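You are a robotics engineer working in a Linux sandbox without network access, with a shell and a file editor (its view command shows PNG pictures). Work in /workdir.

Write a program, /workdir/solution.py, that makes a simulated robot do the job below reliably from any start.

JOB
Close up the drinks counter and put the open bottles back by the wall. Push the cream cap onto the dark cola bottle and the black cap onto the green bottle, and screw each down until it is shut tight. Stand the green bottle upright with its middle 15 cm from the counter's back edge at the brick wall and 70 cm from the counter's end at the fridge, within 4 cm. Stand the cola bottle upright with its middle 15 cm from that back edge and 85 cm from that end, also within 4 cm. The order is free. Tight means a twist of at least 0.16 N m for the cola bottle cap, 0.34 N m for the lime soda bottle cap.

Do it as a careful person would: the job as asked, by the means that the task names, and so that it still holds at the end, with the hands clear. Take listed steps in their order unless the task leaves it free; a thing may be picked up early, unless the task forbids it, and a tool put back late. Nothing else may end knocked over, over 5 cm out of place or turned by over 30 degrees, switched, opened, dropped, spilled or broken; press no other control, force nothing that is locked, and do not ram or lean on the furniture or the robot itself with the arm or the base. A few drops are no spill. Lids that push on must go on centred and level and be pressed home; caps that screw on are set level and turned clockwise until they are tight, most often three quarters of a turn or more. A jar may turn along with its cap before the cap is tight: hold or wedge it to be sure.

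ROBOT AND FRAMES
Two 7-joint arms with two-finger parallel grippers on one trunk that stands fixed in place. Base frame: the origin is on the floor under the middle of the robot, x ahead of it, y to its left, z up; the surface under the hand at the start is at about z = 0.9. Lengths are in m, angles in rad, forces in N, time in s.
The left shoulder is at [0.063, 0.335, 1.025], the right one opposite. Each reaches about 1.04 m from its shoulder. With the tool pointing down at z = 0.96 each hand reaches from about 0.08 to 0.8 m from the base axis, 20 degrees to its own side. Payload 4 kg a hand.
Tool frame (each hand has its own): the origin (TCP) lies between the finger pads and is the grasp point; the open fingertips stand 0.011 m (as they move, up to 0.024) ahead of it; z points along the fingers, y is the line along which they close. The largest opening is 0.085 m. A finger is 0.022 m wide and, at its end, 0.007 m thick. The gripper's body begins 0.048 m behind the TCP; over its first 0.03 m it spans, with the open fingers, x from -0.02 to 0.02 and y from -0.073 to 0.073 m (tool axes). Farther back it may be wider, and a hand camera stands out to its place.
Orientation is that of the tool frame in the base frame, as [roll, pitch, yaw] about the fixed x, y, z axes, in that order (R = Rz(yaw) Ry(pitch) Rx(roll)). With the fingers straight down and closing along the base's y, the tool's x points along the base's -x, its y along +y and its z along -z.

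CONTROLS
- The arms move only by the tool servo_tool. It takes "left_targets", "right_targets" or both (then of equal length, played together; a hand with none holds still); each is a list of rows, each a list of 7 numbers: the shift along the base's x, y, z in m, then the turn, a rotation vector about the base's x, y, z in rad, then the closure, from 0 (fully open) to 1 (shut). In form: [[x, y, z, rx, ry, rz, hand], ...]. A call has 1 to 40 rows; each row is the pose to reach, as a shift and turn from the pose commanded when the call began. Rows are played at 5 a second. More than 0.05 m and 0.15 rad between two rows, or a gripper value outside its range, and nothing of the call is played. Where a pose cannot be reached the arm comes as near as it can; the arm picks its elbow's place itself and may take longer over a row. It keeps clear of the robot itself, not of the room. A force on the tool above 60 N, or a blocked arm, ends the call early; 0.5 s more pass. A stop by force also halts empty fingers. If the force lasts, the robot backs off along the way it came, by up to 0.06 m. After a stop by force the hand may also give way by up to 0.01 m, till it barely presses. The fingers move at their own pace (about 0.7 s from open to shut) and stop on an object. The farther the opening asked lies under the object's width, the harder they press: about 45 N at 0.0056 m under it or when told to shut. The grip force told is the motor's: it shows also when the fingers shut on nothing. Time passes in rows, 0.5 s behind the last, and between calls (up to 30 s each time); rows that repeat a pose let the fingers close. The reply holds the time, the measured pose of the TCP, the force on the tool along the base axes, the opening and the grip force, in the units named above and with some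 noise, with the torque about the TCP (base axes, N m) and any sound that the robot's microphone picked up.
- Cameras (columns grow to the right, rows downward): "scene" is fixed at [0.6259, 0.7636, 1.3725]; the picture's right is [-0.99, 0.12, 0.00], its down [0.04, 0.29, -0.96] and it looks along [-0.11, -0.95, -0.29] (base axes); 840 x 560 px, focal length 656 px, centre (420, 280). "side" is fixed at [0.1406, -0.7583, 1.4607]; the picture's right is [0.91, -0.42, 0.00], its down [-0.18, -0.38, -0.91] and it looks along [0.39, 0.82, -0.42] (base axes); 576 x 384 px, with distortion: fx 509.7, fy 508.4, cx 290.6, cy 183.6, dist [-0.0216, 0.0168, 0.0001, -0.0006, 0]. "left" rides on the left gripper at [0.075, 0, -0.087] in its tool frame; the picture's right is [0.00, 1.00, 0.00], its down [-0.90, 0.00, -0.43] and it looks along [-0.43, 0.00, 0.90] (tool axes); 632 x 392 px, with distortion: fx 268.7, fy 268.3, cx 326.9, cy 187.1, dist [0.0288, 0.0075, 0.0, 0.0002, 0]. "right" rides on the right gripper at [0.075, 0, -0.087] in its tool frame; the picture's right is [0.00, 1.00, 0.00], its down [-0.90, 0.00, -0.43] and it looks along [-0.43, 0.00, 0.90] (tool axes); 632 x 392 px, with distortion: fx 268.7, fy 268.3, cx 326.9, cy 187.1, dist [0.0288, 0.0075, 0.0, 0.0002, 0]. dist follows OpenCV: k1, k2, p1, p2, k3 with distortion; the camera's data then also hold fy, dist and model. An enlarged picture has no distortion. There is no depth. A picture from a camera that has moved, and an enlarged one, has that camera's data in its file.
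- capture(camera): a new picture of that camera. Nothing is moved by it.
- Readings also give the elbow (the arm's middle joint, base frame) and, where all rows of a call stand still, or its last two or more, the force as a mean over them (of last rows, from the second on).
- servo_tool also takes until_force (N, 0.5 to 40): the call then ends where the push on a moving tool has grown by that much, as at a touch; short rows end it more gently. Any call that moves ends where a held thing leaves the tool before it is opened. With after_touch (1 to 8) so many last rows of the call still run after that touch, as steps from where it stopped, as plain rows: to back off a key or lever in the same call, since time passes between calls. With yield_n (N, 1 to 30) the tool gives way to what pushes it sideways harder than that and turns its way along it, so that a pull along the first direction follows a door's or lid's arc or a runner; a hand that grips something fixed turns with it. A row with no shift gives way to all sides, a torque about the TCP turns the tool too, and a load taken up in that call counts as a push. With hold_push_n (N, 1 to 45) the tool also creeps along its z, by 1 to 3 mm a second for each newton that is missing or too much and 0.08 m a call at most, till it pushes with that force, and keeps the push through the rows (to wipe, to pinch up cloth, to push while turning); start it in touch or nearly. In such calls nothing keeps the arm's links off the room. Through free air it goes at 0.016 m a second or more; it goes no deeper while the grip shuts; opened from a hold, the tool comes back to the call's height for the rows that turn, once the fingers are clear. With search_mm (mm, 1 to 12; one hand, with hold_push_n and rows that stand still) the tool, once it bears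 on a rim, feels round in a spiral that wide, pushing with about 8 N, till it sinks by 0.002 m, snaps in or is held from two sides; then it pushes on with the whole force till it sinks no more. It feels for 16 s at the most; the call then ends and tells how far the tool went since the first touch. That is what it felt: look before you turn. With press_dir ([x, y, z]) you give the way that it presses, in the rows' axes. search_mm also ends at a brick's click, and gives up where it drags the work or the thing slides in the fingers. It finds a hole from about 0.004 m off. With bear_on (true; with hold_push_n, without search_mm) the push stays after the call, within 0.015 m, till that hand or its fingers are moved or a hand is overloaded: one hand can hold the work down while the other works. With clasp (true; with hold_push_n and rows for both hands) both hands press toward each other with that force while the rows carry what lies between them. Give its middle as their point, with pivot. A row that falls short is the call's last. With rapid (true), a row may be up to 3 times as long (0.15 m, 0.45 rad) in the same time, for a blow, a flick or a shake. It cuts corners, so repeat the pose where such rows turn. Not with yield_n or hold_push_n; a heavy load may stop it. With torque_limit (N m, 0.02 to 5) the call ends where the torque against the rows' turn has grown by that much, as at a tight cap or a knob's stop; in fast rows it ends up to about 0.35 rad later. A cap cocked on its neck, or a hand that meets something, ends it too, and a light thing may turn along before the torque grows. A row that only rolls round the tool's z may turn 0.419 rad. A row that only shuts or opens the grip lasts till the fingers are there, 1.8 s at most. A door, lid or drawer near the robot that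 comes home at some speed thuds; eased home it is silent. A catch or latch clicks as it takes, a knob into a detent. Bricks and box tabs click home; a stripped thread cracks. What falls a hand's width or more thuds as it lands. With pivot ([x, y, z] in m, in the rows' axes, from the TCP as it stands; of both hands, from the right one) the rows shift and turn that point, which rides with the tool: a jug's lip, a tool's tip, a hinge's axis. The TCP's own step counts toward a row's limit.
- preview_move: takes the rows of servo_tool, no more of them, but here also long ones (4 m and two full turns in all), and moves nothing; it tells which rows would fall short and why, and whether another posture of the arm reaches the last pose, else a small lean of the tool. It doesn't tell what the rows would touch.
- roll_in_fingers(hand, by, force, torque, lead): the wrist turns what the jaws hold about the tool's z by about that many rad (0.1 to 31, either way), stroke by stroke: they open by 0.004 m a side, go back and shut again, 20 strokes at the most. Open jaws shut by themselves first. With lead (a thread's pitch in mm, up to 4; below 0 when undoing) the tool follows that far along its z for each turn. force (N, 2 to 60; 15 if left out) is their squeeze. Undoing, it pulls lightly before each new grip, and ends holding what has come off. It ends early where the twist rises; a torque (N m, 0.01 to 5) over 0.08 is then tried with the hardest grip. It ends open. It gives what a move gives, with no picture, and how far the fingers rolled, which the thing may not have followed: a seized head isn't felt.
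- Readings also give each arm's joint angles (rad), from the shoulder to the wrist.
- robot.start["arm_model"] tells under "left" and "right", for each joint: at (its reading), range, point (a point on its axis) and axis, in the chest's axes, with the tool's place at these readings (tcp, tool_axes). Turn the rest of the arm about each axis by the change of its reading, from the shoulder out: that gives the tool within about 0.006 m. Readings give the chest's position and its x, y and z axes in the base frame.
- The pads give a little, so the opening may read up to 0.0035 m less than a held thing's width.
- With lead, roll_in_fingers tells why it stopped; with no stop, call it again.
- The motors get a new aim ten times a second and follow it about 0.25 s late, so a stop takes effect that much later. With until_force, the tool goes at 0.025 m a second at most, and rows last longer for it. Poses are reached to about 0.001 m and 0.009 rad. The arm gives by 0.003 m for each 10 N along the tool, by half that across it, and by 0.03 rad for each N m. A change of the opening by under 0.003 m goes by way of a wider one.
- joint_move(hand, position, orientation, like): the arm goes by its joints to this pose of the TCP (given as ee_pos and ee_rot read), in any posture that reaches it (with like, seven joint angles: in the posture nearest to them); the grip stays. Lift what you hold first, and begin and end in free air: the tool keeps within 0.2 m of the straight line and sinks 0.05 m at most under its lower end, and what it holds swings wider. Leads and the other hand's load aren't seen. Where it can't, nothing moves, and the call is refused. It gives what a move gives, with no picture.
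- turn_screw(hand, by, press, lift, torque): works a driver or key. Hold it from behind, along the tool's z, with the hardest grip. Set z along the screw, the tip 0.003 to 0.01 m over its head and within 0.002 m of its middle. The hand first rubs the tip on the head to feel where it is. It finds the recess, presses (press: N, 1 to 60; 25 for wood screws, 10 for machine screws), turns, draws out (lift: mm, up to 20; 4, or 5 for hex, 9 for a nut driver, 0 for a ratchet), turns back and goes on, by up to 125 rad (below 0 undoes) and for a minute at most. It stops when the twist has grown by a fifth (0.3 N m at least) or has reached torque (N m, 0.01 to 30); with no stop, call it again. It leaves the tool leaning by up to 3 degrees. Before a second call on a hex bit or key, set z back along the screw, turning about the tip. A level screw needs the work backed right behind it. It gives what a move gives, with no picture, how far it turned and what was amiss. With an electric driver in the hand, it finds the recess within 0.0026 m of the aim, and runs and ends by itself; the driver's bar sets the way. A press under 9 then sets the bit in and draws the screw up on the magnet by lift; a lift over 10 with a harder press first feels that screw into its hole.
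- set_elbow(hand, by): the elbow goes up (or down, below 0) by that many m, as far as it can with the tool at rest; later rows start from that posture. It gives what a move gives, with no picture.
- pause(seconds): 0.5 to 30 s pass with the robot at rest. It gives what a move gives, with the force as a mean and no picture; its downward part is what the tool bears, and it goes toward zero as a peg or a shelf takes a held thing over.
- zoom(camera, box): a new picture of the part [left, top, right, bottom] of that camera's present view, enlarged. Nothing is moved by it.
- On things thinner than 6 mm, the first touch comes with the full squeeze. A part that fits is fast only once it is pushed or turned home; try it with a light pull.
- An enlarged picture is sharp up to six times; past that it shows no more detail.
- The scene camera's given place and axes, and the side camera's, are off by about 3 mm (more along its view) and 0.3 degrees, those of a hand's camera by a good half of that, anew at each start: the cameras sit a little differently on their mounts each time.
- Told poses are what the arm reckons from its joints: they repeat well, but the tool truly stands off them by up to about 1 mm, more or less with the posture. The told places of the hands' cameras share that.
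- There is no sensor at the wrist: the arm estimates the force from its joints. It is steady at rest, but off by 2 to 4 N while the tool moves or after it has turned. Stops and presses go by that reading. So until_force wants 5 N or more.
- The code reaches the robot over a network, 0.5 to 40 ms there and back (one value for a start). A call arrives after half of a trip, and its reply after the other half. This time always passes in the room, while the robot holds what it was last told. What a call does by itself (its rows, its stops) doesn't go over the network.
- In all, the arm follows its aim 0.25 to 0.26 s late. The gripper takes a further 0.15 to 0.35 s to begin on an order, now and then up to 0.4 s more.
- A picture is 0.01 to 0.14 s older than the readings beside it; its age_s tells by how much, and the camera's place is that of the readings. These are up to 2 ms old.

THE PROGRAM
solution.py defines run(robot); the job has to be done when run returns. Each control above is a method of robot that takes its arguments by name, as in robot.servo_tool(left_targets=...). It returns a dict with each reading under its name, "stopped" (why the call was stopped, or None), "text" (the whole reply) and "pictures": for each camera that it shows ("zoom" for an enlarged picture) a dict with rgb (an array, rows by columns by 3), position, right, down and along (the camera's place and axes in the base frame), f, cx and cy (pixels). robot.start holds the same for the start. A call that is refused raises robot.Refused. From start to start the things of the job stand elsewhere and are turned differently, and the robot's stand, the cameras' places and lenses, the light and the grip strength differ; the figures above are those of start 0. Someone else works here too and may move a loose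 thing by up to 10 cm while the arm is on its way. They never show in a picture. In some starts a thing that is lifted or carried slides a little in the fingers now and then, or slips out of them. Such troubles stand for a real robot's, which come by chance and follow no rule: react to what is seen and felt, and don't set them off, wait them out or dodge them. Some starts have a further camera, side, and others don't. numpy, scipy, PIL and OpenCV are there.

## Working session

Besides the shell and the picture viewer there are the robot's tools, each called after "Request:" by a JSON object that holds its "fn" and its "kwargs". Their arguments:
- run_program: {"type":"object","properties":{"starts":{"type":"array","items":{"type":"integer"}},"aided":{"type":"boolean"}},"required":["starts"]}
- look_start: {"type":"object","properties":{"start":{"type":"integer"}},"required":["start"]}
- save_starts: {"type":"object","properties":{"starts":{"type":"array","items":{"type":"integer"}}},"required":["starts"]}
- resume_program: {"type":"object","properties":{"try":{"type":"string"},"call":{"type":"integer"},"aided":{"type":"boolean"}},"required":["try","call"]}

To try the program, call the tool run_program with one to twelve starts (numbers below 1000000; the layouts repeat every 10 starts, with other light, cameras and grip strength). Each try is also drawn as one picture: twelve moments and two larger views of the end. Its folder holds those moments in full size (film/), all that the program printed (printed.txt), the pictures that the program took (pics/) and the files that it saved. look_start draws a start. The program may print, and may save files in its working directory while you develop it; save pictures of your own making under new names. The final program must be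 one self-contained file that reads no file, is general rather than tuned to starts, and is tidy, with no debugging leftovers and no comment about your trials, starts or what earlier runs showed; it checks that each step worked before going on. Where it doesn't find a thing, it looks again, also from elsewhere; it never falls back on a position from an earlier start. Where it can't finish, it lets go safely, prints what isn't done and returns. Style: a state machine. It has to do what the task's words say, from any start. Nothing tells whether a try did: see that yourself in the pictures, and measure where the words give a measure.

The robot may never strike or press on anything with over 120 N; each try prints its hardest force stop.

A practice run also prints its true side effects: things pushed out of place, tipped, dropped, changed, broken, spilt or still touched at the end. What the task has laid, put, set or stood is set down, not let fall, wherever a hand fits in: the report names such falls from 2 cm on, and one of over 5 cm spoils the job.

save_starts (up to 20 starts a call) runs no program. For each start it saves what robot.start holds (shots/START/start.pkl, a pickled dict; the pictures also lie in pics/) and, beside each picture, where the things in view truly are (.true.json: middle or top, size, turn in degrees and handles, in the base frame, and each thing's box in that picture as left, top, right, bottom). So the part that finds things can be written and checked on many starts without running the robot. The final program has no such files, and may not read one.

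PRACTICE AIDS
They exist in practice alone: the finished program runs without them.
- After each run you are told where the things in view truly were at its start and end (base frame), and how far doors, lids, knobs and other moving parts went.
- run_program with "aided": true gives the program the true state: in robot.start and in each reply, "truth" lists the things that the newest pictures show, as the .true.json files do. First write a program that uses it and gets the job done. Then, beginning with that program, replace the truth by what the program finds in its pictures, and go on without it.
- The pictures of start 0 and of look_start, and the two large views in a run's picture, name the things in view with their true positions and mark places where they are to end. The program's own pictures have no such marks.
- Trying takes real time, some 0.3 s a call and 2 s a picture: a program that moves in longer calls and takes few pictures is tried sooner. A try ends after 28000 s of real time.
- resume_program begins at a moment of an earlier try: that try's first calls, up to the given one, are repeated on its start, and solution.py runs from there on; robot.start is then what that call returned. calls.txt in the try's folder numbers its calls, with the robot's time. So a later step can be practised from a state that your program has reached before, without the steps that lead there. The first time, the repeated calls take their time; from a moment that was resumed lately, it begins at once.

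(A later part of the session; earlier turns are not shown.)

Request:
{"fn": "run_program", "kwargs": {"starts": [1,2,3,4,5,6,7,8,9], "aided": true}}

```text
start 1: the program ran to its end; ended at 151 s after 69 calls; force stops 0; side effects: none; picture: runs/012_start1/film.png
truly, at the start (base frame, m): cola bottle middle [0.525, 0.186, 0.987], turned -92.0 degrees; lime soda bottle middle [0.496, 0.085, 0.998], turned 103.0 degrees; counter top [0.61, 0.138, 0.9], turned -90.0 degrees; lime soda bottle cap middle [0.41, -0.099, 0.907], turned -90.0 degrees; cola bottle cap middle [0.41, 0.261, 0.907], turned -90.0 degrees; stirrer tub lid middle [0.579, -0.31, 0.904], turned -90.0 degrees
truly, at the end (base frame, m): cola bottle middle [0.525, 0.186, 0.987], turned -92.0 degrees; lime soda bottle middle [0.298, 0.265, 0.998], turned 85.0 degrees; counter top [0.61, 0.138, 0.9], turned -90.0 degrees; lime soda bottle cap middle [0.41, -0.099, 0.907], turned -90.0 degrees; cola bottle cap middle [0.41, 0.261, 0.907], turned -90.0 degrees; coffee jar lid middle [0.8, 0.335, 1.053], turned -90.0 degrees; stirrer tub lid middle [0.579, -0.31, 0.904], turned -90.0 degrees; mug middle [0.65, 0.35, 0.947], turned -110.0 degrees; paper cup middle [0.55, 0.48, 0.956], turned -90.0 degrees; coffee jar middle [0.8, 0.335, 0.981], turned -90.0 degrees; coffee stirrer middle [0.718, -0.383, 0.958], turned 105.0 degrees; coffee stirrer middle [0.715, -0.392, 0.958], turned 126.0 degrees; coffee stirrer middle [0.71, -0.405, 0.96], turned 160.0 degrees; coffee stirrer middle [0.728, -0.371, 0.958], turned 84.0 degrees; coffee stirrer middle [0.714, -0.402, 0.959], turned 136.0 degrees; coffee stirrer middle [0.725, -0.382, 0.956], turned 110.0 degrees
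truly, parts that move: second wide unit drawer slides from 0 (shut) to 685 (open) mm: 0 at the start, 0 to 0 on the way, 0 at the end
fetch_cap: there is no room to pick up the black cap
Not done: the black cap is not tight on the green bottle.
Not done: the green bottle was not seen standing at its place by the wall.
Not done: the cream cap is not tight on the cola bottle.
Not done: the cola bottle was not seen standing at its place by the wall.

start 2: the program ran to its end; ended at 298 s after 126 calls; force stops 0; side effects: none; picture: runs/012_start2/film.png
truly, at the start (base frame, m): cola bottle middle [0.285, -0.159, 0.987], turned 67.0 degrees; lime soda bottle middle [0.402, -0.277, 0.998], turned 120.0 degrees; counter top [0.61, 0.087, 0.9], turned -90.0 degrees; lime soda bottle cap middle [0.328, -0.26, 0.907], turned -90.0 degrees; cola bottle cap middle [0.328, 0.1, 0.907], turned -90.0 degrees; stirrer tub lid middle [0.579, -0.361, 0.904], turned -90.0 degrees; straw dispenser lid middle [0.503, -0.588, 0.914], turned -117.0 degrees
truly, at the end (base frame, m): cola bottle middle [0.285, -0.159, 0.987], turned 67.0 degrees; lime soda bottle middle [0.896, -0.178, 0.998], turned -178.0 degrees; counter top [0.61, 0.087, 0.9], turned -90.0 degrees; paper cup middle [0.55, 0.43, 0.956], turned -90.0 degrees; cola bottle cap middle [0.328, 0.1, 0.907], turned -90.0 degrees; mug middle [0.65, 0.3, 0.947], turned -110.0 degrees; stirrer tub lid middle [0.579, -0.361, 0.904], turned -90.0 degrees; coffee jar lid middle [0.8, 0.285, 1.053], turned -90.0 degrees; water bottle cap middle [0.857, -0.374, 1.104], turned -85.0 degrees; lime soda bottle cap middle [0.896, -0.178, 1.092], turned -112.0 degrees; coffee stirrer middle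 [0.728, -0.422, 0.958], turned 84.0 degrees; coffee stirrer middle [0.741, -0.412, 0.959], turned 52.0 degrees; coffee stirrer middle [0.74, -0.415, 0.959], turned 58.0 degrees; coffee stirrer middle [0.718, -0.433, 0.958], turned 105.0 degrees; coffee stirrer middle [0.715, -0.442, 0.958], turned 126.0 degrees; coffee stirrer middle [0.725, -0.432, 0.956], turned 110.0 degrees
truly, parts that move: kettle lid turns from 0 (shut) to 82 (open) degrees: -0 at the start, -0 to -0 on the way, -0 at the end; kettle switch turns from 0 (shut) to 14 (open) degrees: 0 at the start, 0 to 0 on the way, 0 at the end
Not done: the cream cap is not tight on the cola bottle.
Not done: the cola bottle was not seen standing at its place by the wall.

start 3: the program ran to its end; ended at 256 s after 109 calls; force stops 0; side effects: none; picture: runs/012_start3/film.png
truly, at the start (base frame, m): cola bottle middle [0.491, 0.109, 0.987], turned 138.0 degrees; lime soda bottle middle [0.673, 0.061, 0.998], turned 42.0 degrees; counter top [0.66, 0.137, 0.9], turned -90.0 degrees; lime soda bottle cap middle [0.46, -0.094, 0.907], turned -90.0 degrees; cola bottle cap middle [0.46, 0.266, 0.907], turned -90.0 degrees
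truly, at the end (base frame, m): cola bottle middle [0.946, 0.028, 0.987], turned 104.0 degrees; lime soda bottle middle [0.673, 0.061, 0.998], turned 42.0 degrees; counter top [0.66, 0.137, 0.9], turned -90.0 degrees; lime soda bottle cap middle [0.46, -0.094, 0.907], turned -90.0 degrees; stirrer tub lid middle [0.629, -0.311, 0.904], turned -90.0 degrees; mug middle [0.7, 0.35, 0.947], turned -110.0 degrees; coffee jar lid middle [0.85, 0.335, 1.053], turned -90.0 degrees; paper cup middle [0.6, 0.48, 0.956], turned -90.0 degrees
truly, parts that move: kettle switch turns from 0 (shut) to 14 (open) degrees: 0 at the start, 0 to 0 on the way, 0 at the end
Not done: the black cap is not tight on the green bottle.
Not done: the green bottle was not seen standing at its place by the wall.

start 4: the program ran to its end; ended at 285 s after 130 calls; force stops 0; side effects: none; picture: runs/012_start4/film.png
truly, at the start (base frame, m): cola bottle middle [0.366, 0.096, 0.987], turned -27.0 degrees; lime soda bottle middle [0.667, 0.078, 0.998], turned -17.0 degrees; counter top [0.61, 0.087, 0.9], turned -90.0 degrees; lime soda bottle cap middle [0.41, -0.16, 0.907], turned -90.0 degrees; cola bottle cap middle [0.41, 0.2, 0.907], turned -90.0 degrees; paper cup middle [0.55, 0.43, 0.956], turned -90.0 degrees; mug middle [0.65, 0.3, 0.947], turned -110.0 degrees
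truly, at the end (base frame, m): cola bottle middle [0.407, 0.057, 0.987], turned -42.0 degrees; lime soda bottle middle [0.667, 0.078, 0.998], turned -17.0 degrees; counter top [0.61, 0.087, 0.9], turned -90.0 degrees; cola bottle cap middle [0.407, 0.057, 1.071], turned -18.0 degrees; lime soda bottle cap middle [0.41, -0.16, 0.907], turned -90.0 degrees; coffee jar lid middle [0.8, 0.285, 1.053], turned -90.0 degrees; mug middle [0.65, 0.3, 0.947], turned -110.0 degrees; paper cup middle [0.55, 0.43, 0.956], turned -90.0 degrees; stirrer tub lid middle [0.579, -0.361, 0.904], turned -90.0 degrees; coffee jar middle [0.8, 0.285, 0.981], turned -90.0 degrees; coffee stirrer middle [0.718, -0.433, 0.958], turned 105.0 degrees; coffee stirrer middle [0.728, -0.422, 0.958], turned 84.0 degrees; coffee stirrer middle [0.715, -0.442, 0.958], turned 126.0 degrees; coffee stirrer middle [0.741, -0.412, 0.959], turned 52.0 degrees; coffee stirrer middle [0.71, -0.455, 0.96], turned 160.0 degrees; coffee stirrer middle [0.725, -0.432, 0.956], turned 110.0 degrees
truly, parts that move: top wide unit drawer slides from 0 (shut) to 685 (open) mm: 0 at the start, 0 to 0 on the way, 0 at the end; kettle switch turns from 0 (shut) to 14 (open) degrees: 0 at the start, 0 to 0 on the way, 0 at the end; second wide unit drawer slides from 0 (shut) to 685 (open) mm: 0 at the start, 0 to 0 on the way, 0 at the end
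screw: the cream cap did not get tight
Not done: the black cap is not tight on the green bottle.
Not done: the green bottle was not seen standing at its place by the wall.
Not done: the cream cap is not tight on the cola bottle.
Not done: the cola bottle was not seen standing at its place by the wall.

start 5: the program ran to its end; ended at 305 s after 132 calls; force stops 0; side effects: none; picture: runs/012_start5/film.png
truly, at the start (base frame, m): cola bottle middle [0.545, -0.027, 0.987], turned -152.0 degrees; lime soda bottle middle [0.397, -0.304, 0.998], turned 64.0 degrees; counter top [0.61, 0.137, 0.9], turned -90.0 degrees; cola bottle cap middle [0.329, 0.15, 0.907], turned -90.0 degrees; lime soda bottle cap middle [0.329, -0.21, 0.907], turned -90.0 degrees; stirrer tub lid middle [0.579, -0.311, 0.904], turned -90.0 degrees; straw dispenser lid middle [0.503, -0.538, 0.914], turned -117.0 degrees
truly, at the end (base frame, m): cola bottle middle [0.544, 0.175, 0.987], turned -97.0 degrees; lime soda bottle middle [0.397, -0.304, 0.998], turned 64.0 degrees; counter top [0.61, 0.137, 0.9], turned -90.0 degrees; cola bottle cap middle [0.544, 0.175, 1.071], turned -45.0 degrees; lime soda bottle cap middle [0.329, -0.21, 0.907], turned -90.0 degrees; coffee jar lid middle [0.8, 0.335, 1.053], turned -90.0 degrees; stirrer tub lid middle [0.579, -0.311, 0.904], turned -90.0 degrees; mug middle [0.65, 0.35, 0.947], turned -110.0 degrees; paper cup middle [0.55, 0.48, 0.956], turned -90.0 degrees; coffee jar middle [0.8, 0.335, 0.981], turned -90.0 degrees; coffee stirrer middle [0.718, -0.383, 0.958], turned 105.0 degrees; coffee stirrer middle [0.715, -0.392, 0.958], turned 126.0 degrees; coffee stirrer middle [0.71, -0.405, 0.96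], turned 160.0 degrees; coffee stirrer middle [0.728, -0.372, 0.958], turned 84.0 degrees; coffee stirrer middle [0.714, -0.403, 0.959], turned 136.0 degrees; coffee stirrer middle [0.725, -0.382, 0.956], turned 110.0 degrees
truly, parts that move: kettle switch turns from 0 (shut) to 14 (open) degrees: 0 at the start, 0 to 0 on the way, 0 at the end
screw: the cream cap did not get tight
Not done: the black cap is not tight on the green bottle.
Not done: the green bottle was not seen standing at its place by the wall.
Not done: the cream cap is not tight on the cola bottle.
Not done: the cola bottle was not seen standing at its place by the wall.

start 6: the program ran to its end; ended at 521 s after 236 calls; force stops 0; side effects: none; picture: runs/012_start6/film.png
truly, at the start (base frame, m): cola bottle middle [0.641, 0.153, 0.987], turned -71.0 degrees; lime soda bottle middle [0.408, -0.005, 0.998], turned -56.0 degrees; counter top [0.61, 0.237, 0.9], turned -90.0 degrees; lime soda bottle cap middle [0.41, -0.164, 0.907], turned -90.0 degrees; cola bottle cap middle [0.41, 0.196, 0.907], turned -90.0 degrees; stirrer tub lid middle [0.579, -0.211, 0.904], turned -90.0 degrees; straw dispenser lid middle [0.503, -0.438, 0.914], turned -117.0 degrees
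truly, at the end (base frame, m): cola bottle middle [0.586, 0.253, 0.987], turned -46.0 degrees; lime soda bottle middle [0.407, -0.006, 0.998], turned -62.0 degrees; counter top [0.61, 0.237, 0.9], turned -90.0 degrees; cola bottle cap middle [0.586, 0.253, 1.071], turned -52.0 degrees; lime soda bottle cap middle [0.407, -0.006, 1.092], turned 17.0 degrees; stirrer tub lid middle [0.579, -0.211, 0.904], turned -90.0 degrees; coffee stirrer middle [0.71, -0.305, 0.96], turned 160.0 degrees; coffee stirrer middle [0.715, -0.292, 0.958], turned 126.0 degrees; coffee stirrer middle [0.714, -0.303, 0.959], turned 136.0 degrees; coffee stirrer middle [0.718, -0.283, 0.958], turned 105.0 degrees; straw dispenser lid middle [0.503, -0.438, 0.914], turned -117.0 degrees; coffee stirrer middle [0.722, -0.289, 0.957], turned 133.0 degrees; coffee stirrer middle [0.728, -0.272, 0.958], turned 84.0 degrees; coffee stirrer middle [0.725, -0.282, 0.956], turned 110.0 degrees; coffee stirrer middle [0.725, -0.307, 0.957], turned -178.0 degrees; coffee stirrer middle [0.731, -0.282, 0.955], turned 113.0 degrees
truly, parts that move: front dispenser knob turns from 0 (shut) to 165 (open) degrees: 0 at the start, 0 to 0 on the way, 0 at the end; kettle switch turns from 0 (shut) to 14 (open) degrees: 0 at the start, 0 to 0 on the way, 0 at the end
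screw: the black cap did not get tight
screw: the cream cap did not get tight
Not done: the black cap is not tight on the green bottle.
Not done: the green bottle was not seen standing at its place by the wall.
Not done: the cream cap is not tight on the cola bottle.
Not done: the cola bottle was not seen standing at its place by the wall.

start 7: the program ran to its end; ended at 940 s after 421 calls; force stops 0; side effects: none; picture: runs/012_start7/film.png
truly, at the start (base frame, m): cola bottle middle [0.394, -0.026, 0.987], turned -146.0 degrees; lime soda bottle middle [0.425, -0.207, 0.998], turned -78.0 degrees; counter top [0.61, 0.138, 0.9], turned -90.0 degrees; lime soda bottle cap middle [0.362, -0.21, 0.907], turned -90.0 degrees; cola bottle cap middle [0.362, 0.15, 0.907], turned -90.0 degrees; stirrer tub lid middle [0.579, -0.31, 0.904], turned -90.0 degrees; straw dispenser lid middle [0.503, -0.538, 0.914], turned -117.0 degrees; coffee stirrer middle [0.71, -0.405, 0.96], turned 160.0 degrees; coffee stirrer middle [0.715, -0.392, 0.958], turned 126.0 degrees; coffee stirrer middle [0.718, -0.383, 0.958], turned 105.0 degrees; coffee stirrer middle [0.714, -0.402, 0.959], turned 136.0 degrees; coffee stirrer middle [0.722, -0.389, 0.957], turned 133.0 degrees; coffee stirrer middle [0.728, -0.371, 0.958], turned 84.0 degrees; coffee stirrer middle [0.725, -0.382, 0.956], turned 110.0 degrees; coffee stirrer middle [0.72, -0.399, 0.957], turned 144.0 degrees
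truly, at the end (base frame, m): cola bottle middle [0.394, -0.026, 0.987], turned -146.0 degrees; lime soda bottle middle [0.453, -0.16, 0.998], turned -120.0 degrees; counter top [0.61, 0.138, 0.9], turned -90.0 degrees; coffee jar lid middle [0.8, 0.335, 1.053], turned -90.0 degrees; coffee jar middle [0.8, 0.335, 0.981], turned -90.0 degrees; mug middle [0.65, 0.35, 0.947], turned -110.0 degrees; paper cup middle [0.55, 0.48, 0.956], turned -90.0 degrees; kettle lid middle [0.821, 0.595, 1.115], turned to -0.0 degrees (shut 0.0, open 82.0); kettle middle [0.82, 0.567, 1.014], turned -90.0 degrees; straw dispenser lid middle [0.503, -0.538, 0.914], turned -117.0 degrees
truly, parts that move: kettle lid turns from 0 (shut) to 82 (open) degrees: -0 at the start, -0 to -0 on the way, -0 at the end; kettle switch turns from 0 (shut) to 14 (open) degrees: 0 at the start, 0 to 0 on the way, 0 at the end; second wide unit drawer slides from 0 (shut) to 685 (open) mm: 0 at the start, 0 to 0 on the way, 0 at the end
screw: the black cap did not get tight
survey: not found: green bottle
screw: the black cap did not get tight
survey: not found: green bottle
screw: the black cap did not get tight
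survey: not found: green bottle
screw: the black cap did not get tight
Not done: the black cap is not tight on the green bottle.
Not done: the green bottle was not seen standing at its place by the wall.
Not done: the cream cap is not tight on the cola bottle.
Not done: the cola bottle was not seen standing at its place by the wall.

start 8: the program ran to its end; ended at 213 s after 90 calls; force stops 0; side effects: none; picture: runs/012_start8/film.png
truly, at the start (base frame, m): cola bottle middle [0.635, 0.024, 0.987], turned 79.0 degrees; lime soda bottle middle [0.516, -0.025, 0.998], turned 92.0 degrees; counter top [0.61, 0.087, 0.9], turned -90.0 degrees; cola bottle cap middle [0.348, 0.1, 0.907], turned -90.0 degrees; lime soda bottle cap middle [0.348, -0.26, 0.907], turned -90.0 degrees; stirrer tub lid middle [0.579, -0.361, 0.904], turned -90.0 degrees; mug middle [0.65, 0.3, 0.947], turned -110.0 degrees
truly, at the end (base frame, m): cola bottle middle [0.635, 0.024, 0.987], turned 79.0 degrees; lime soda bottle middle [0.497, -0.105, 0.998], turned 95.0 degrees; counter top [0.61, 0.087, 0.9], turned -90.0 degrees; cola bottle cap middle [0.348, 0.1, 0.907], turned -90.0 degrees; paper cup middle [0.55, 0.43, 0.956], turned -90.0 degrees; mug middle [0.65, 0.3, 0.947], turned -110.0 degrees; stirrer tub lid middle [0.579, -0.361, 0.904], turned -90.0 degrees; lime soda bottle cap middle [0.349, -0.261, 0.907], turned -90.0 degrees; coffee jar lid middle [0.8, 0.285, 1.053], turned -90.0 degrees; coffee stirrer middle [0.728, -0.422, 0.958], turned 84.0 degrees; water bottle cap middle [0.877, -0.374, 1.104], turned -85.0 degrees; coffee stirrer middle [0.741, -0.412, 0.959], turned 52.0 degrees; coffee stirrer middle [0.74, -0.415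, 0.959], turned 58.0 degrees; coffee stirrer middle [0.718, -0.433, 0.958], turned 105.0 degrees; coffee stirrer middle [0.715, -0.442, 0.958], turned 126.0 degrees; coffee stirrer middle [0.725, -0.432, 0.956], turned 110.0 degrees
truly, parts that move: kettle lid turns from 0 (shut) to 82 (open) degrees: -0 at the start, -0 to -0 on the way, -0 at the end; kettle switch turns from 0 (shut) to 14 (open) degrees: 0 at the start, 0 to 0 on the way, 0 at the end; top wide unit drawer slides from 0 (shut) to 685 (open) mm: 0 at the start, 0 to 0 on the way, 0 at the end; second wide unit drawer slides from 0 (shut) to 685 (open) mm: 0 at the start, 0 to 0 on the way, 0 at the end
set_cap: the black cap did not go over the neck
Not done: the black cap is not tight on the green bottle.
Not done: the green bottle was not seen standing at its place by the wall.
Not done: the cream cap is not tight on the cola bottle.
Not done: the cola bottle was not seen standing at its place by the wall.

start 9: the program ran to its end; ended at 295 s after 130 calls; force stops 0; side effects: none; picture: runs/012_start9/film.png
truly, at the start (base frame, m): cola bottle middle [0.518, 0.062, 0.987], turned -165.0 degrees; lime soda bottle middle [0.635, 0.037, 0.998], turned 14.0 degrees; counter top [0.61, 0.187, 0.9], turned -90.0 degrees; cola bottle cap middle [0.41, 0.165, 0.907], turned -90.0 degrees; lime soda bottle cap middle [0.41, -0.195, 0.907], turned -90.0 degrees; stirrer tub lid middle [0.579, -0.261, 0.904], turned -90.0 degrees
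truly, at the end (base frame, m): cola bottle middle [0.477, 0.003, 0.987], turned -169.0 degrees; lime soda bottle middle [0.635, 0.037, 0.998], turned 14.0 degrees; counter top [0.61, 0.187, 0.9], turned -90.0 degrees; cola bottle cap middle [0.477, 0.003, 1.071], turned 11.0 degrees; lime soda bottle cap middle [0.41, -0.195, 0.907], turned -90.0 degrees; stirrer tub lid middle [0.579, -0.261, 0.904], turned -90.0 degrees; coffee jar lid middle [0.8, 0.385, 1.053], turned -90.0 degrees; mug middle [0.65, 0.4, 0.947], turned -110.0 degrees; coffee stirrer middle [0.71, -0.355, 0.96], turned 160.0 degrees; coffee stirrer middle [0.718, -0.333, 0.958], turned 105.0 degrees; coffee stirrer middle [0.715, -0.342, 0.958], turned 126.0 degrees; coffee stirrer middle [0.714, -0.353, 0.959], turned 136.0 degrees; coffee stirrer middle [0.728, -0.322, 0.958], turned 84.0 degrees; coffee stirrer middle [0.722, -0.339, 0.957], turned 133.0 degrees; coffee stirrer middle [0.725, -0.332, 0.956], turned 110.0 degrees; coffee stirrer middle [0.74, -0.315, 0.959], turned 58.0 degrees
screw: the cream cap did not get tight
Not done: the black cap is not tight on the green bottle.
Not done: the green bottle was not seen standing at its place by the wall.
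Not done: the cream cap is not tight on the cola bottle.
Not done: the cola bottle was not seen standing at its place by the wall.
```

```bash
cd /workdir; ls; ls runs | tail -20; wc -l src/*.py; cat build.sh; cat tmp/lg.sh
```

```text
__pycache__
build.sh
dev
pics
runs
shots
solution.py
src
start0
tmp
009_start0
010_start1
010_start2
010_start3
010_start4
010_start5
010_start6
011_start0
011_start1
011_start2
011_start3
012_start1
012_start2
012_start3
012_start4
012_start5
012_start6
012_start7
012_start8
012_start9
  131 src/a_head.py
  205 src/b_view.py
  158 src/c_counter.py
  189 src/d_arms.py
  166 src/e_plan.py
  397 src/f_job.py
 1246 total
#!/bin/bash
# build.sh dev [hitches] | final
cd /workdir
if [ "$1" = final ]; then cat src/[a-y]_*.py | grep -v '^ *note(' > solution.py
else (cat src/[a-y]_*.py; echo "DEV_HITCHES=${2:-99}"; cat dev/wrap.py $3) > solution.py; fi
python3 -m py_compile solution.py && wc -l solution.py
# lg.sh dir : notes only
grep -E "^ +(#|PRINT|STOP|\|)|REFUSED" $1/log.txt | sed 's/^ *//' | cut -c1-${2:-150}
```

```bash
cd /workdir; cat src/a_head.py src/f_job.py
```

```text
"""Cap the two open bottles and stand them by the brick wall.

For each bottle one hand holds the body from the side while the other fetches the cap, sets it
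on the neck and screws it down; the holding hand then carries the bottle to its place. Things,
clutter and the counter's edges are found in the hand cameras' pictures. `Job` is the state
machine: each state checks its own result and names the next state.

A hand's pose is written (x, y, z, heading, pitch): the fingers close along a level line, point
along `heading` and dip by `pitch` (DOWN is straight down), with the camera on the upper side.
"""
from dataclasses import dataclass, field, replace

import cv2
import numpy as np
from scipy import ndimage, sparse
from scipy.sparse.csgraph import dijkstra
from scipy.spatial.transform import Rotation

HANDS = ("left", "right")
OTHER = {"left": "right", "right": "left"}
SIDE = {"left": 1.0, "right": -1.0}
DOWN = np.pi / 2
UP = np.array([0.0, 0.0, 1.0])

COUNTER_Z = 0.9
FROM_WALL = 0.15
CAP_RADIUS, CAP_HEIGHT = 0.016, 0.015
CAP_SEAT = 0.009                          # how far a loose cap sinks over the neck
RING_RADIUS, RING_DEPTH = 0.014, 0.014    # the band that the cap has left on the neck, under the rim


@dataclass(eq=False)
class Bottle:
    name: str
    cap_name: str
    cap_cue: str            # the colour cue of its cap and of the ring on its neck
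    radius: float
    height: float
    from_end: float
    tight_twist: float
    least_score: float      # of its pattern, for it to count as seen
    xy: np.ndarray = None
    cap_xy: np.ndarray = None
    goal: np.ndarray = None
    cap_on: bool = False
    tight: bool = False
    setbacks: dict = field(default_factory=lambda: dict.fromkeys(HANDS, 0.0))

    @property
    def in_place(self):
        return self.xy is not None and self.goal is not None and norm(self.xy - self.goal) < 0.022

    @property
    def top(self):
        """Its height with the cap set on."""
        return self.height - CAP_SEAT + CAP_HEIGHT


def job_bottles():
    return [Bottle("green bottle", "black cap", "black", 0.0265, 0.196, 0.70, 0.34, 0.35),
            Bottle("cola bottle", "cream cap", "cream", 0.029, 0.175, 0.85, 0.16, 0.17)]


# ---------------------------------------------------------------- geometry

def norm(v):
    return np.linalg.norm(v, axis=-1)


def wrap(angle):
    return (angle + np.pi) % (2 * np.pi) - np.pi


def ramp(value, zero, one):
    return np.clip((value - zero) / (one - zero), 0.0, 1.0)


def along(heading):
    return np.stack([np.cos(heading), np.sin(heading)], axis=-1)


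def bearing(v):
    return np.arctan2(v[..., 1], v[..., 0])


def above(xy, height):
    """Points at a height over the counter."""
    xy = np.asarray(xy, float)
    return np.concatenate([xy, np.full(xy.shape[:-1] + (1,), COUNTER_Z + height)], axis=-1)


def mesh(*axes):
    return np.stack(np.meshgrid(*axes, indexing="ij"), axis=-1)


def square(centre, half, step):
    offsets = np.arange(-half, half + step / 2, step)
    return mesh(centre[0] + offsets, centre[1] + offsets).reshape(-1, 2)


def pose_at(xy, height, heading, pitch):
    """Hand poses with the TCP at a height over the counter."""
    x, y = np.moveaxis(np.asarray(xy, float), -1, 0)
    return np.stack(np.broadcast_arrays(x, y, COUNTER_Z + height, heading, pitch), axis=-1)


def tool_axes(pose):
    """The tool's x, y and z as the columns of a matrix."""
    level = along(pose[..., 3]) @ np.eye(2, 3)
    cos, sin = np.cos(pose[..., 4:]), np.sin(pose[..., 4:])
    x, z = level * sin + UP * cos, level * cos - UP * sin
    return np.stack([x, np.cross(z, x), z], axis=-1)


def beads(a, b, radius, count):
    """A rod as a row of balls (x, y, z, radius)."""
    centres = np.linspace(a, b, count, axis=-2)
    return np.concatenate([centres, np.full(centres.shape[:-1] + (1,), radius)], axis=-1)


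def gap_between(balls, others):
    """How far each set of balls stays from one other set."""
    apart = norm(balls[..., None, :3] - others[:, :3]) - balls[..., None, 3] - others[:, 3]
    return apart.min(axis=(-1, -2))


def bottle_balls(bottle, margin=0.0):
    return np.vstack([beads(above(bottle.xy, 0.015), above(bottle.xy, 0.12), bottle.radius + margin, 7),
                      beads(above(bottle.xy, 0.12), above(bottle.xy, bottle.height - 0.008), 0.019 + margin, 6)])



# ---------------------------------------------------------------- the job

CARRY_LIFT = 0.012
SIGHTING_GAP = 0.055          # of the TCP over a neck ring or a cap's middle while they are measured
NECK_OPENING = 0.044          # of the fingers round a cap that sits on its neck
WOUND_UP = 2.7                # the wrist's twist before a clockwise stroke
CLOCKWISE = (0, 0, 0, 0, 0, -1)
LEAST_CAP_SCORE = 0.3
LEAST_CONTRAST = 0.6
MOST_HITCHES = 14

PARKED = (0.2, 0.56, 1.24, 0.5, DOWN)
READY = (0.66, 0.26, 1.25, -0.15, 0.05)
LOOK_DOWN = (0.45, 0.22, 1.24, 0.0, 1.47)
LOOK_AHEAD = (0.52, 0.2, 1.25, 0.0, 0.95)
LOOK_AT_WALL = {"left": (0.56, 0.16, 1.23, -0.2, 0.25), "right": (0.56, -0.16, 1.23, -0.2, 0.25)}
LOOK_AT_END = (0.46, -0.36, 1.25, -0.9, 0.55)
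FROM_ELSEWHERE = np.array([(0, 0, 0, 0, 0), (-0.08, -0.04, 0, -0.35, 0), (0.01, 0.1, -0.01, 0.3, 0)])


def mirrored(hand, pose):
    """A pose given for the left hand, for either."""
    return np.multiply(pose, (1, SIDE[hand], 1, SIDE[hand], 1))


class Job:
    """The state machine. A state is a method that returns the next state, or None at the end.
    A state whose check fails raises Hitch; the hands then let go safely and look afresh."""

    def __init__(self, robot):
        self.hands = Hands(robot)
        self.bottles = job_bottles()
        self.wall = self.end = self.counter = None
        self.fruitless_surveys = 0
        self.bottle = self.holder = self.capper = None
        self.spot = None                    # (x, y, heading) of the holding hand at the bottle
        self.holds_bottle = self.holds_cap = False
        self.camera_error = None            # of the capping hand, along its tool's x and y
        self.cap_as_gripped = None

    def run(self):
        state, hitches = self.survey, 0
        while state and hitches <= MOST_HITCHES + 1:
            try:
                state = state()
            except Hitch as hitch:
                print(f"{state.__name__}: {hitch}")
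                state, hitches = self.let_go, hitches + 1
            if state == self.survey and hitches >= MOST_HITCHES:
                break
        for bottle in self.bottles:
            if not bottle.tight:
                print(f"Not done: the {bottle.cap_name} is not tight on the {bottle.name}.")
            if not bottle.in_place:
                print(f"Not done: the {bottle.name} was not seen standing at its place by the wall.")

    # ---- states

    def survey(self):
        """Find the bottles, the loose caps, the clutter and the counter's edges."""
        hands, shift = self.hands, FROM_ELSEWHERE[self.fruitless_surveys % len(FROM_ELSEWHERE)]
        views = []
        for hand in HANDS:
            hands.grip(hand, WIDEST)
            views.append(hands.look(hand))
            for lookout in sorted((LOOK_DOWN, LOOK_AHEAD), key=lambda pose: abs(pose[4] - hands.pose(hand)[4])):
                views.append(self.look_from(hand, mirrored(hand, lookout + shift)))
        if self.end is None:
            views += [self.look_from(hand, LOOK_AT_WALL[hand] + shift * (1, -0.5, 1, 0.3, 0)) for hand in HANDS]
            self.wall = find_wall(*views[-2:])
            views.append(self.look_from("right", LOOK_AT_END + shift * (1, 0.5, 1, 0.3, 0)))
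            self.end = None if self.wall is None else find_end(views[-4:], self.wall)
            note("edges", self.wall, self.end)
        missing = self.find_things(views) + ["counter's edges"] * (self.end is None)
        self.fruitless_surveys = self.fruitless_surveys + 1 if missing else 0
        if missing:
            print("survey: not found:", ", ".join(missing))
            if self.fruitless_surveys < len(FROM_ELSEWHERE):
                return self.survey
            if self.end is None:
                return None
        known = np.vstack([self.bottle_balls(0.012)] + [np.append(above(xy, 0.007), 0.03) for xy in self.loose_caps()])
        clutter, front = find_clutter(views, known, self.wall)
        self.counter = Counter(self.wall, self.end, front, clutter, find_clear_lids(views, known))
        for bottle in self.bottles:
            bottle.goal = self.counter.place(bottle.from_end)
        return self.plan

    def plan(self):
        """Choose the bottle to deal with, the hand that holds it and the side to take it from."""
        options = []
        for bottle in self.bottles:
            if bottle.xy is None or (bottle.tight and bottle.in_place) or (not bottle.cap_on and bottle.cap_xy is None):
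                continue
            for hand in HANDS:
                routes = Routes(self.hands.arm[hand], self.counter, self.seen_bottles(), bottle, self.loose_caps())
                cost, way, _ = self.next_leg(routes, hand, routes.doors(bottle.xy))
                note("option", bottle.name, hand, cost)
                if way is not None:
                    options.append((cost + bottle.setbacks[hand], bottle, hand, way[0]))
        if not options:
            return None
        _, self.bottle, self.holder, self.spot = min(options, key=lambda option: option[0])
        self.capper = OTHER[self.holder]
        self.bottle.setbacks[self.holder] += 0.4
        return self.take_bottle

    def take_bottle(self):
        """Come down before the bottle, watching it all the way, and close the fingers on its body."""
        hands, hand, bottle = self.hands, self.holder, self.bottle
        hands.swing(self.capper, mirrored(self.capper, PARKED))
        hands.swing(hand, mirrored(hand, READY))
        hands.swing(hand, hovering(hands.arm[hand], self.spot))
        ahead, aside = along(self.spot[2]), along(self.spot[2] + DOWN)
        for back, height in ((STANDOFF, 0.25), (STANDOFF, 0.19), (STANDOFF, 0.13), (STANDOFF, HOLD_HEIGHT)):
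            hands.glide(hand, holding(self.spot, back, height), speed=0.15)
            view = hands.look(hand)
            if height > 0.15:
                xy, contrast = fit_neck(view, bottle)
                score = search([view], bottle_pattern(bottle), xy, 0.0)[1] * (contrast > LEAST_CONTRAST)
                note("approach ring", bottle.name, xy, score, contrast)
            else:
                xy, score = search([view], bottle_pattern(bottle), bottle.xy, 0.024)
                note("approach", bottle.name, xy, score)
                xy -= np.clip((xy - bottle.xy) @ ahead, -0.012, 0.012) * ahead
            if score < bottle.least_score / 2 or norm(xy - bottle.xy) > 0.01:
                raise Hitch(f"the {bottle.name} is no longer where it was")
            bottle.xy = self.spot[:2] = xy
        hands.glide(hand, holding(self.spot, 0.045), holding(self.spot), speed=0.08)
        self.grip_bottle()
        return self.carry

    def carry(self):
        """Carry the bottle, low over the counter, to the work spot or to its goal and stand it there."""
        hands, hand = self.hands, self.holder
        self.follow_loose_things([self.look_from(self.capper, mirrored(self.capper, LOOK_DOWN)), hands.look(hand)])
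        routes = Routes(hands.arm[hand], self.counter, self.seen_bottles(), self.bottle, self.loose_caps())
        _, way, then = self.next_leg(routes, hand, routes.at(self.spot))
        if way is None:
            raise Hitch(f"there is no clear way for the {self.bottle.name}")
        note("way", way[0], way[-1], len(way))
        if len(way) > 1:
            way[0] = self.spot
            lifted = holding(way, height=HOLD_HEIGHT + CARRY_LIFT)
            hands.glide(hand, lifted[0], speed=0.04)
            self.check_bottle_held()
            hands.glide(hand, *lifted[1:], speed=0.1, spin=0.4)
            self.check_bottle_held()
            hands.raise_elbow(hand)
            self.spot, self.bottle.xy = way[-1], way[-1, :2].copy()
            self.stand_bottle()
            if then == self.sight_neck:
                hands.glide(hand, holding(self.spot), speed=0.04)
                self.grip_bottle()
        return then

    def sight_neck(self):
        """Two looks from opposite sides give the neck's true place and the camera's own error."""
        hands, hand, bottle = self.hands, self.capper, self.bottle
        hands.grip(hand, CAP_OPENING)
        hands.glide(hand, self.over_neck(OVER_BOTTLES, WOUND_UP - np.pi))
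        sightings = []
        for twist in (WOUND_UP - np.pi, WOUND_UP):
            pose = self.over_neck(bottle.height - RING_DEPTH + SIGHTING_GAP, twist)
            hands.glide(hand, pose)
            xy, contrast = fit_neck(hands.look(hand), bottle)
            note("ring", bottle.name, xy, contrast)
            if contrast < LEAST_CONTRAST:
                raise Hitch(f"the neck of the {bottle.name} was not found")
            sightings.append(xy)
        bottle.xy = np.mean(sightings, axis=0)
        self.camera_error = (sightings[-1] - bottle.xy) @ tool_axes(pose)[:2, :2]
        note("neck", bottle.name, bottle.xy, self.camera_error)
        if norm(self.camera_error) > 0.009:
            raise Hitch(f"the views of the {bottle.name}'s neck disagree")
        return self.screw if bottle.cap_on else self.fetch_cap

    def fetch_cap(self):
        """Come down over the cap, watching it all the way, pick it up and bring it over the neck."""
        hands, hand, bottle = self.hands, self.capper, self.bottle
        arm = hands.arm[hand]
        heading, room = cap_grasp(arm, self.counter, self.seen_bottles(), bottle.cap_xy, hands.balls(self.holder))
        note("cap grasp", heading, room)
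        if room <= 0:
            raise Hitch(f"there is no room to pick up the {bottle.cap_name}")
        hands.glide(hand, self.risen(hand), over(arm, bottle.cap_xy, OVER_BOTTLES, heading))
        for height in (0.15, CAP_HEIGHT / 2 + SIGHTING_GAP, 0.042):
            pose = over(arm, bottle.cap_xy, height, heading)
            hands.glide(hand, pose)
            view = hands.look(hand)
            xy, score = search([view], cap_pattern(bottle), bottle.cap_xy, 0.13, self.bottle_balls(0.004))
            xy, contrast = fit_cap(view, bottle, xy)
            xy = xy - tool_axes(pose)[:2, :2] @ self.camera_error
            note("cap fit", bottle.cap_name, xy, score, contrast)
            if score < LEAST_CAP_SCORE:
                raise Hitch(f"the {bottle.cap_name} is no longer where it was")
            moved, bottle.cap_xy = norm(xy - bottle.cap_xy) > 0.01, xy
            if moved and self.chases < 4:
                self.chases += 1
                return self.fetch_cap
        hands.glide(hand, *(over(arm, bottle.cap_xy, height, heading) for height in (0.04, CAP_GRIP_HEIGHT)), speed=0.05)
        hands.grip(hand, 0.0)
        self.holds_cap = True
        self.check_cap_held()
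        self.cap_as_gripped = self.cap_in_fingers()
        hands.glide(hand, over(arm, bottle.cap_xy, 0.06, heading), speed=0.05)
        self.check_cap_held()
        hands.glide(hand, over(arm, bottle.cap_xy, OVER_BOTTLES, heading), self.over_neck(OVER_BOTTLES, WOUND_UP), speed=0.15)
        self.check_cap_held()
        return self.set_cap

    def set_cap(self):
        """Lower the cap over the neck, allowing for any slide in the fingers, and push it home."""
        hands, hand, bottle = self.hands, self.capper, self.bottle
        hands.glide(hand, self.over_neck(bottle.height + CAP_GRIP_HEIGHT + 0.018, WOUND_UP), speed=0.08)
        slide = self.cap_in_fingers() - self.cap_as_gripped
        note("slide", slide)
        slide *= np.abs(slide) > (0.0015, 1.0, 0.0015)
        on_rim = bottle.height + CAP_GRIP_HEIGHT - slide[2]
        pose = self.over_neck(on_rim + 0.006, WOUND_UP)
        pose[:2] -= tool_axes(pose)[:2, 0] * slide[0]
        hands.glide(hand, pose, speed=0.05)
        touched = hands.feel_down(hand, 0.03)
        note("sunk", COUNTER_Z + on_rim - hands.pose(hand)[2], touched)
        if touched and hands.pose(hand)[2] > COUNTER_Z + on_rim - 0.006:
            hands.play(hand, np.zeros((10, 6)), hold_push_n=8, search_mm=4)
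            note("searched", COUNTER_Z + on_rim - hands.pose(hand)[2], touched)
        self.check_cap_held()
        if not touched or hands.pose(hand)[2] > COUNTER_Z + on_rim - 0.006:
            raise Hitch(f"the {bottle.cap_name} did not go over the neck")
        hands.play(hand, np.outer(np.linspace(0.1, 1.0, 10), CLOCKWISE), hold_push_n=8, torque_limit=0.6)
        bottle.cap_on, bottle.cap_xy, self.holds_cap = True, None, False
        hands.grip(hand, NECK_OPENING)
        return self.screw

    def screw(self):
        """Turn the cap clockwise till the twist that both wrists feel, against what they feel once
        the fingers are open again, is well over what is asked."""
        hands, hand, bottle = self.hands, self.capper, self.bottle
        arm, squeezed = hands.arm[hand], 2 * CAP_RADIUS - 0.0042
        for attempt in range(8):
            spare = arm.twist(hands.pose(hand)) + WOUND_UP
            if attempt == 0 or spare < 0.8:
                hands.glide(hand, self.over_neck(bottle.top + 0.006, WOUND_UP), speed=0.05)
                spare = 2 * WOUND_UP
            hands.grip(hand, squeezed if attempt < 3 else 0.0)
            self.check_cap_held()
            turns = np.linspace(0, min(spare, 1.6 if attempt else 4.2), 41)[1:]
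            hands.play(hand, np.outer(turns, CLOCKWISE), hold_push_n=6, torque_limit=bottle.tight_twist + 0.4)
            loaded = self.felt_twist()
            hands.grip(hand, NECK_OPENING)
            twist = loaded - self.felt_twist()
            note("twist", twist, spare - WOUND_UP - arm.twist(hands.pose(hand)))
            if twist.mean() > bottle.tight_twist + 0.15:
                break
        else:
            raise Hitch(f"the {bottle.cap_name} did not get tight")
        hands.glide(hand, self.risen(hand), speed=0.1)
        pose = hands.pose(hand)
        xy, contrast = fit_neck(hands.look(hand), bottle)
        note("capped", (xy - bottle.xy) @ tool_axes(pose)[:2, :2] - self.camera_error, contrast)
        bottle.tight = True
        return self.carry

    def let_go(self):
        """Set down whatever the hands hold and draw them clear."""
        hands, hand = self.hands, self.capper
        if self.bottle is None:
            return self.survey
        if self.holds_cap and hands.gap(hand) > 0.005:
            arm, xy = hands.arm[hand], self.bottle.cap_xy
            heading, _ = cap_grasp(arm, self.counter, self.seen_bottles(), xy, hands.balls(self.holder))
            hands.glide(hand, self.risen(hand), *(over(arm, xy, height, heading) for height in (OVER_BOTTLES, 0.045)))
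            hands.feel_down(hand, 0.025)
        self.holds_cap = False
        if hands.pose(hand)[2] < COUNTER_Z + 0.3:
            hands.grip(hand, max(hands.gap(hand), NECK_OPENING))
            hands.glide(hand, self.risen(hand), speed=0.1)
        hands.swing(hand, mirrored(hand, PARKED))
        hand = self.holder
        if self.holds_bottle:
            self.stand_bottle()
        hands.grip(hand, WIDEST)
        pose = hands.pose(hand)
        if pose[2] < COUNTER_Z + 0.28:
            ahead = np.clip((self.spot[:2] - pose[:2]) @ along(pose[3]), 0.0, STANDOFF)
            spot = np.append(pose[:2] + ahead * along(pose[3]), pose[3])
            hands.glide(hand, holding(spot, STANDOFF, pose[2] - COUNTER_Z), speed=0.08)
            hands.glide(hand, hovering(hands.arm[hand], spot))
        hands.swing(hand, mirrored(hand, READY))
        self.bottle = None
        return self.survey

    # ---- looking

    def look_from(self, hand, pose):
        self.hands.swing(hand, pose)
        return self.hands.look(hand)

    def seen_bottles(self):
        return [bottle for bottle in self.bottles if bottle.xy is not None]

    def loose_caps(self):
        return [bottle.cap_xy for bottle in self.bottles if bottle.cap_xy is not None]

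    def bottle_balls(self, margin):
        return np.vstack([np.empty((0, 4))] + [bottle_balls(bottle, margin) for bottle in self.seen_bottles()])

    def find_things(self, views):
        """Look for the bottles and the loose caps all over the counter; returns the names of those missing."""
        for bottle in self.bottles:
            bottle.xy = bottle.cap_xy = None
        missing = []
        for bottle in self.bottles:
            xy, score = search(views, bottle_pattern(bottle), (0.6, 0.0), 0.6, self.bottle_balls(0.0))
            note("survey", bottle.name, xy, score)
            if score > bottle.least_score:
                bottle.xy = xy
            else:
                missing.append(bottle.name)
        for bottle in (each for each in self.bottles if not each.cap_on):
            xy, score = search(views, cap_pattern(bottle), (0.6, 0.0), 0.6, self.bottle_balls(0.004))
            note("survey", bottle.cap_name, xy, score)
            if score > LEAST_CAP_SCORE:
                bottle.cap_xy = xy
            else:
                missing.append(bottle.cap_name)
        return missing

    def follow_loose_things(self, views):
        """Note where the other bottle and the loose caps are now, as far as these views show them."""
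        for bottle in (each for each in self.seen_bottles() if each is not self.bottle):
            xy, score = search(views, bottle_pattern(bottle), bottle.xy, 0.13, bottle_balls(self.bottle, 0.004))
            note("follow", bottle.name, xy, score)
            if score > 1.3 * bottle.least_score and norm(xy - bottle.xy) > 0.015:
                bottle.xy = xy
        for bottle in (each for each in self.bottles if each.cap_xy is not None):
            xy, score = search(views, cap_pattern(bottle), bottle.cap_xy, 0.13, self.bottle_balls(0.004))
            note("follow", bottle.cap_name, xy, score)
            if score > 1.5 * LEAST_CAP_SCORE and norm(xy - bottle.cap_xy) > 0.015:
                bottle.cap_xy = xy

    def cap_in_fingers(self):
        pose = self.hands.pose(self.capper)
        return fit_held_cap(self.hands.look(self.capper), self.bottle, pose, pose[2] - COUNTER_Z - CAP_GRIP_HEIGHT)

    # ---- handling

    def next_leg(self, routes, hand, entry_costs):
        """(cost, way, next state) for the next stretch that this hand should carry a bottle."""
        bottle = routes.bottle
        if bottle.tight:
            found, then = routes.to_goal(entry_costs), self.let_go
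        else:
            found, then = routes.to_work_spot(entry_costs, self.hands.arm[OTHER[hand]]), self.sight_neck
        if found:
            return *found, then
        found = routes.to_open_space(entry_costs, [other.xy for other in routes.others] + self.loose_caps())
        if found and norm(found[1][-1, :2] - bottle.xy) > 0.03:
            return found[0] + 5, found[1], self.let_go
        return np.inf, None, None

    def grip_bottle(self):
        self.hands.grip(self.holder, 0.0)
        self.holds_bottle, self.chases = True, 0
        self.check_bottle_held()

    def stand_bottle(self):
        """Lower the bottle till the counter bears it, and loosen the fingers so that it stands freely."""
        self.hands.feel_down(self.holder, CARRY_LIFT + 0.012)
        self.hands.grip(self.holder, 2 * self.bottle.radius + 0.008)
        self.holds_bottle, self.spot = False, self.hands.pose(self.holder)[[0, 1, 3]]

    def check_bottle_held(self):
        if abs(self.hands.gap(self.holder) - 2 * self.bottle.radius + 0.002) > 0.005:
            raise Hitch(f"the {self.bottle.name} is not in the fingers")

    def check_cap_held(self):
        if abs(self.hands.gap(self.capper) - 2 * CAP_RADIUS + 0.001) > 0.003:
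            raise Hitch(f"the {self.bottle.cap_name} is not in the fingers")

    def over_neck(self, height, twist):
        heading = bearing(self.bottle.xy - self.hands.arm[self.capper].shoulder[:2]) + twist
        return pose_at(self.bottle.xy, height, heading, DOWN)

    def risen(self, hand):
        pose = self.hands.pose(hand)
        return over(self.hands.arm[hand], pose[:2], max(pose[2] - COUNTER_Z, OVER_BOTTLES), pose[3])

    def felt_twist(self):
        self.hands.call("pause", seconds=2.0)
        return np.array([self.hands.read(self.capper, "moment")[2], -self.hands.read(self.holder, "moment")[2]])


def run(robot):
    Job(robot).run()
```

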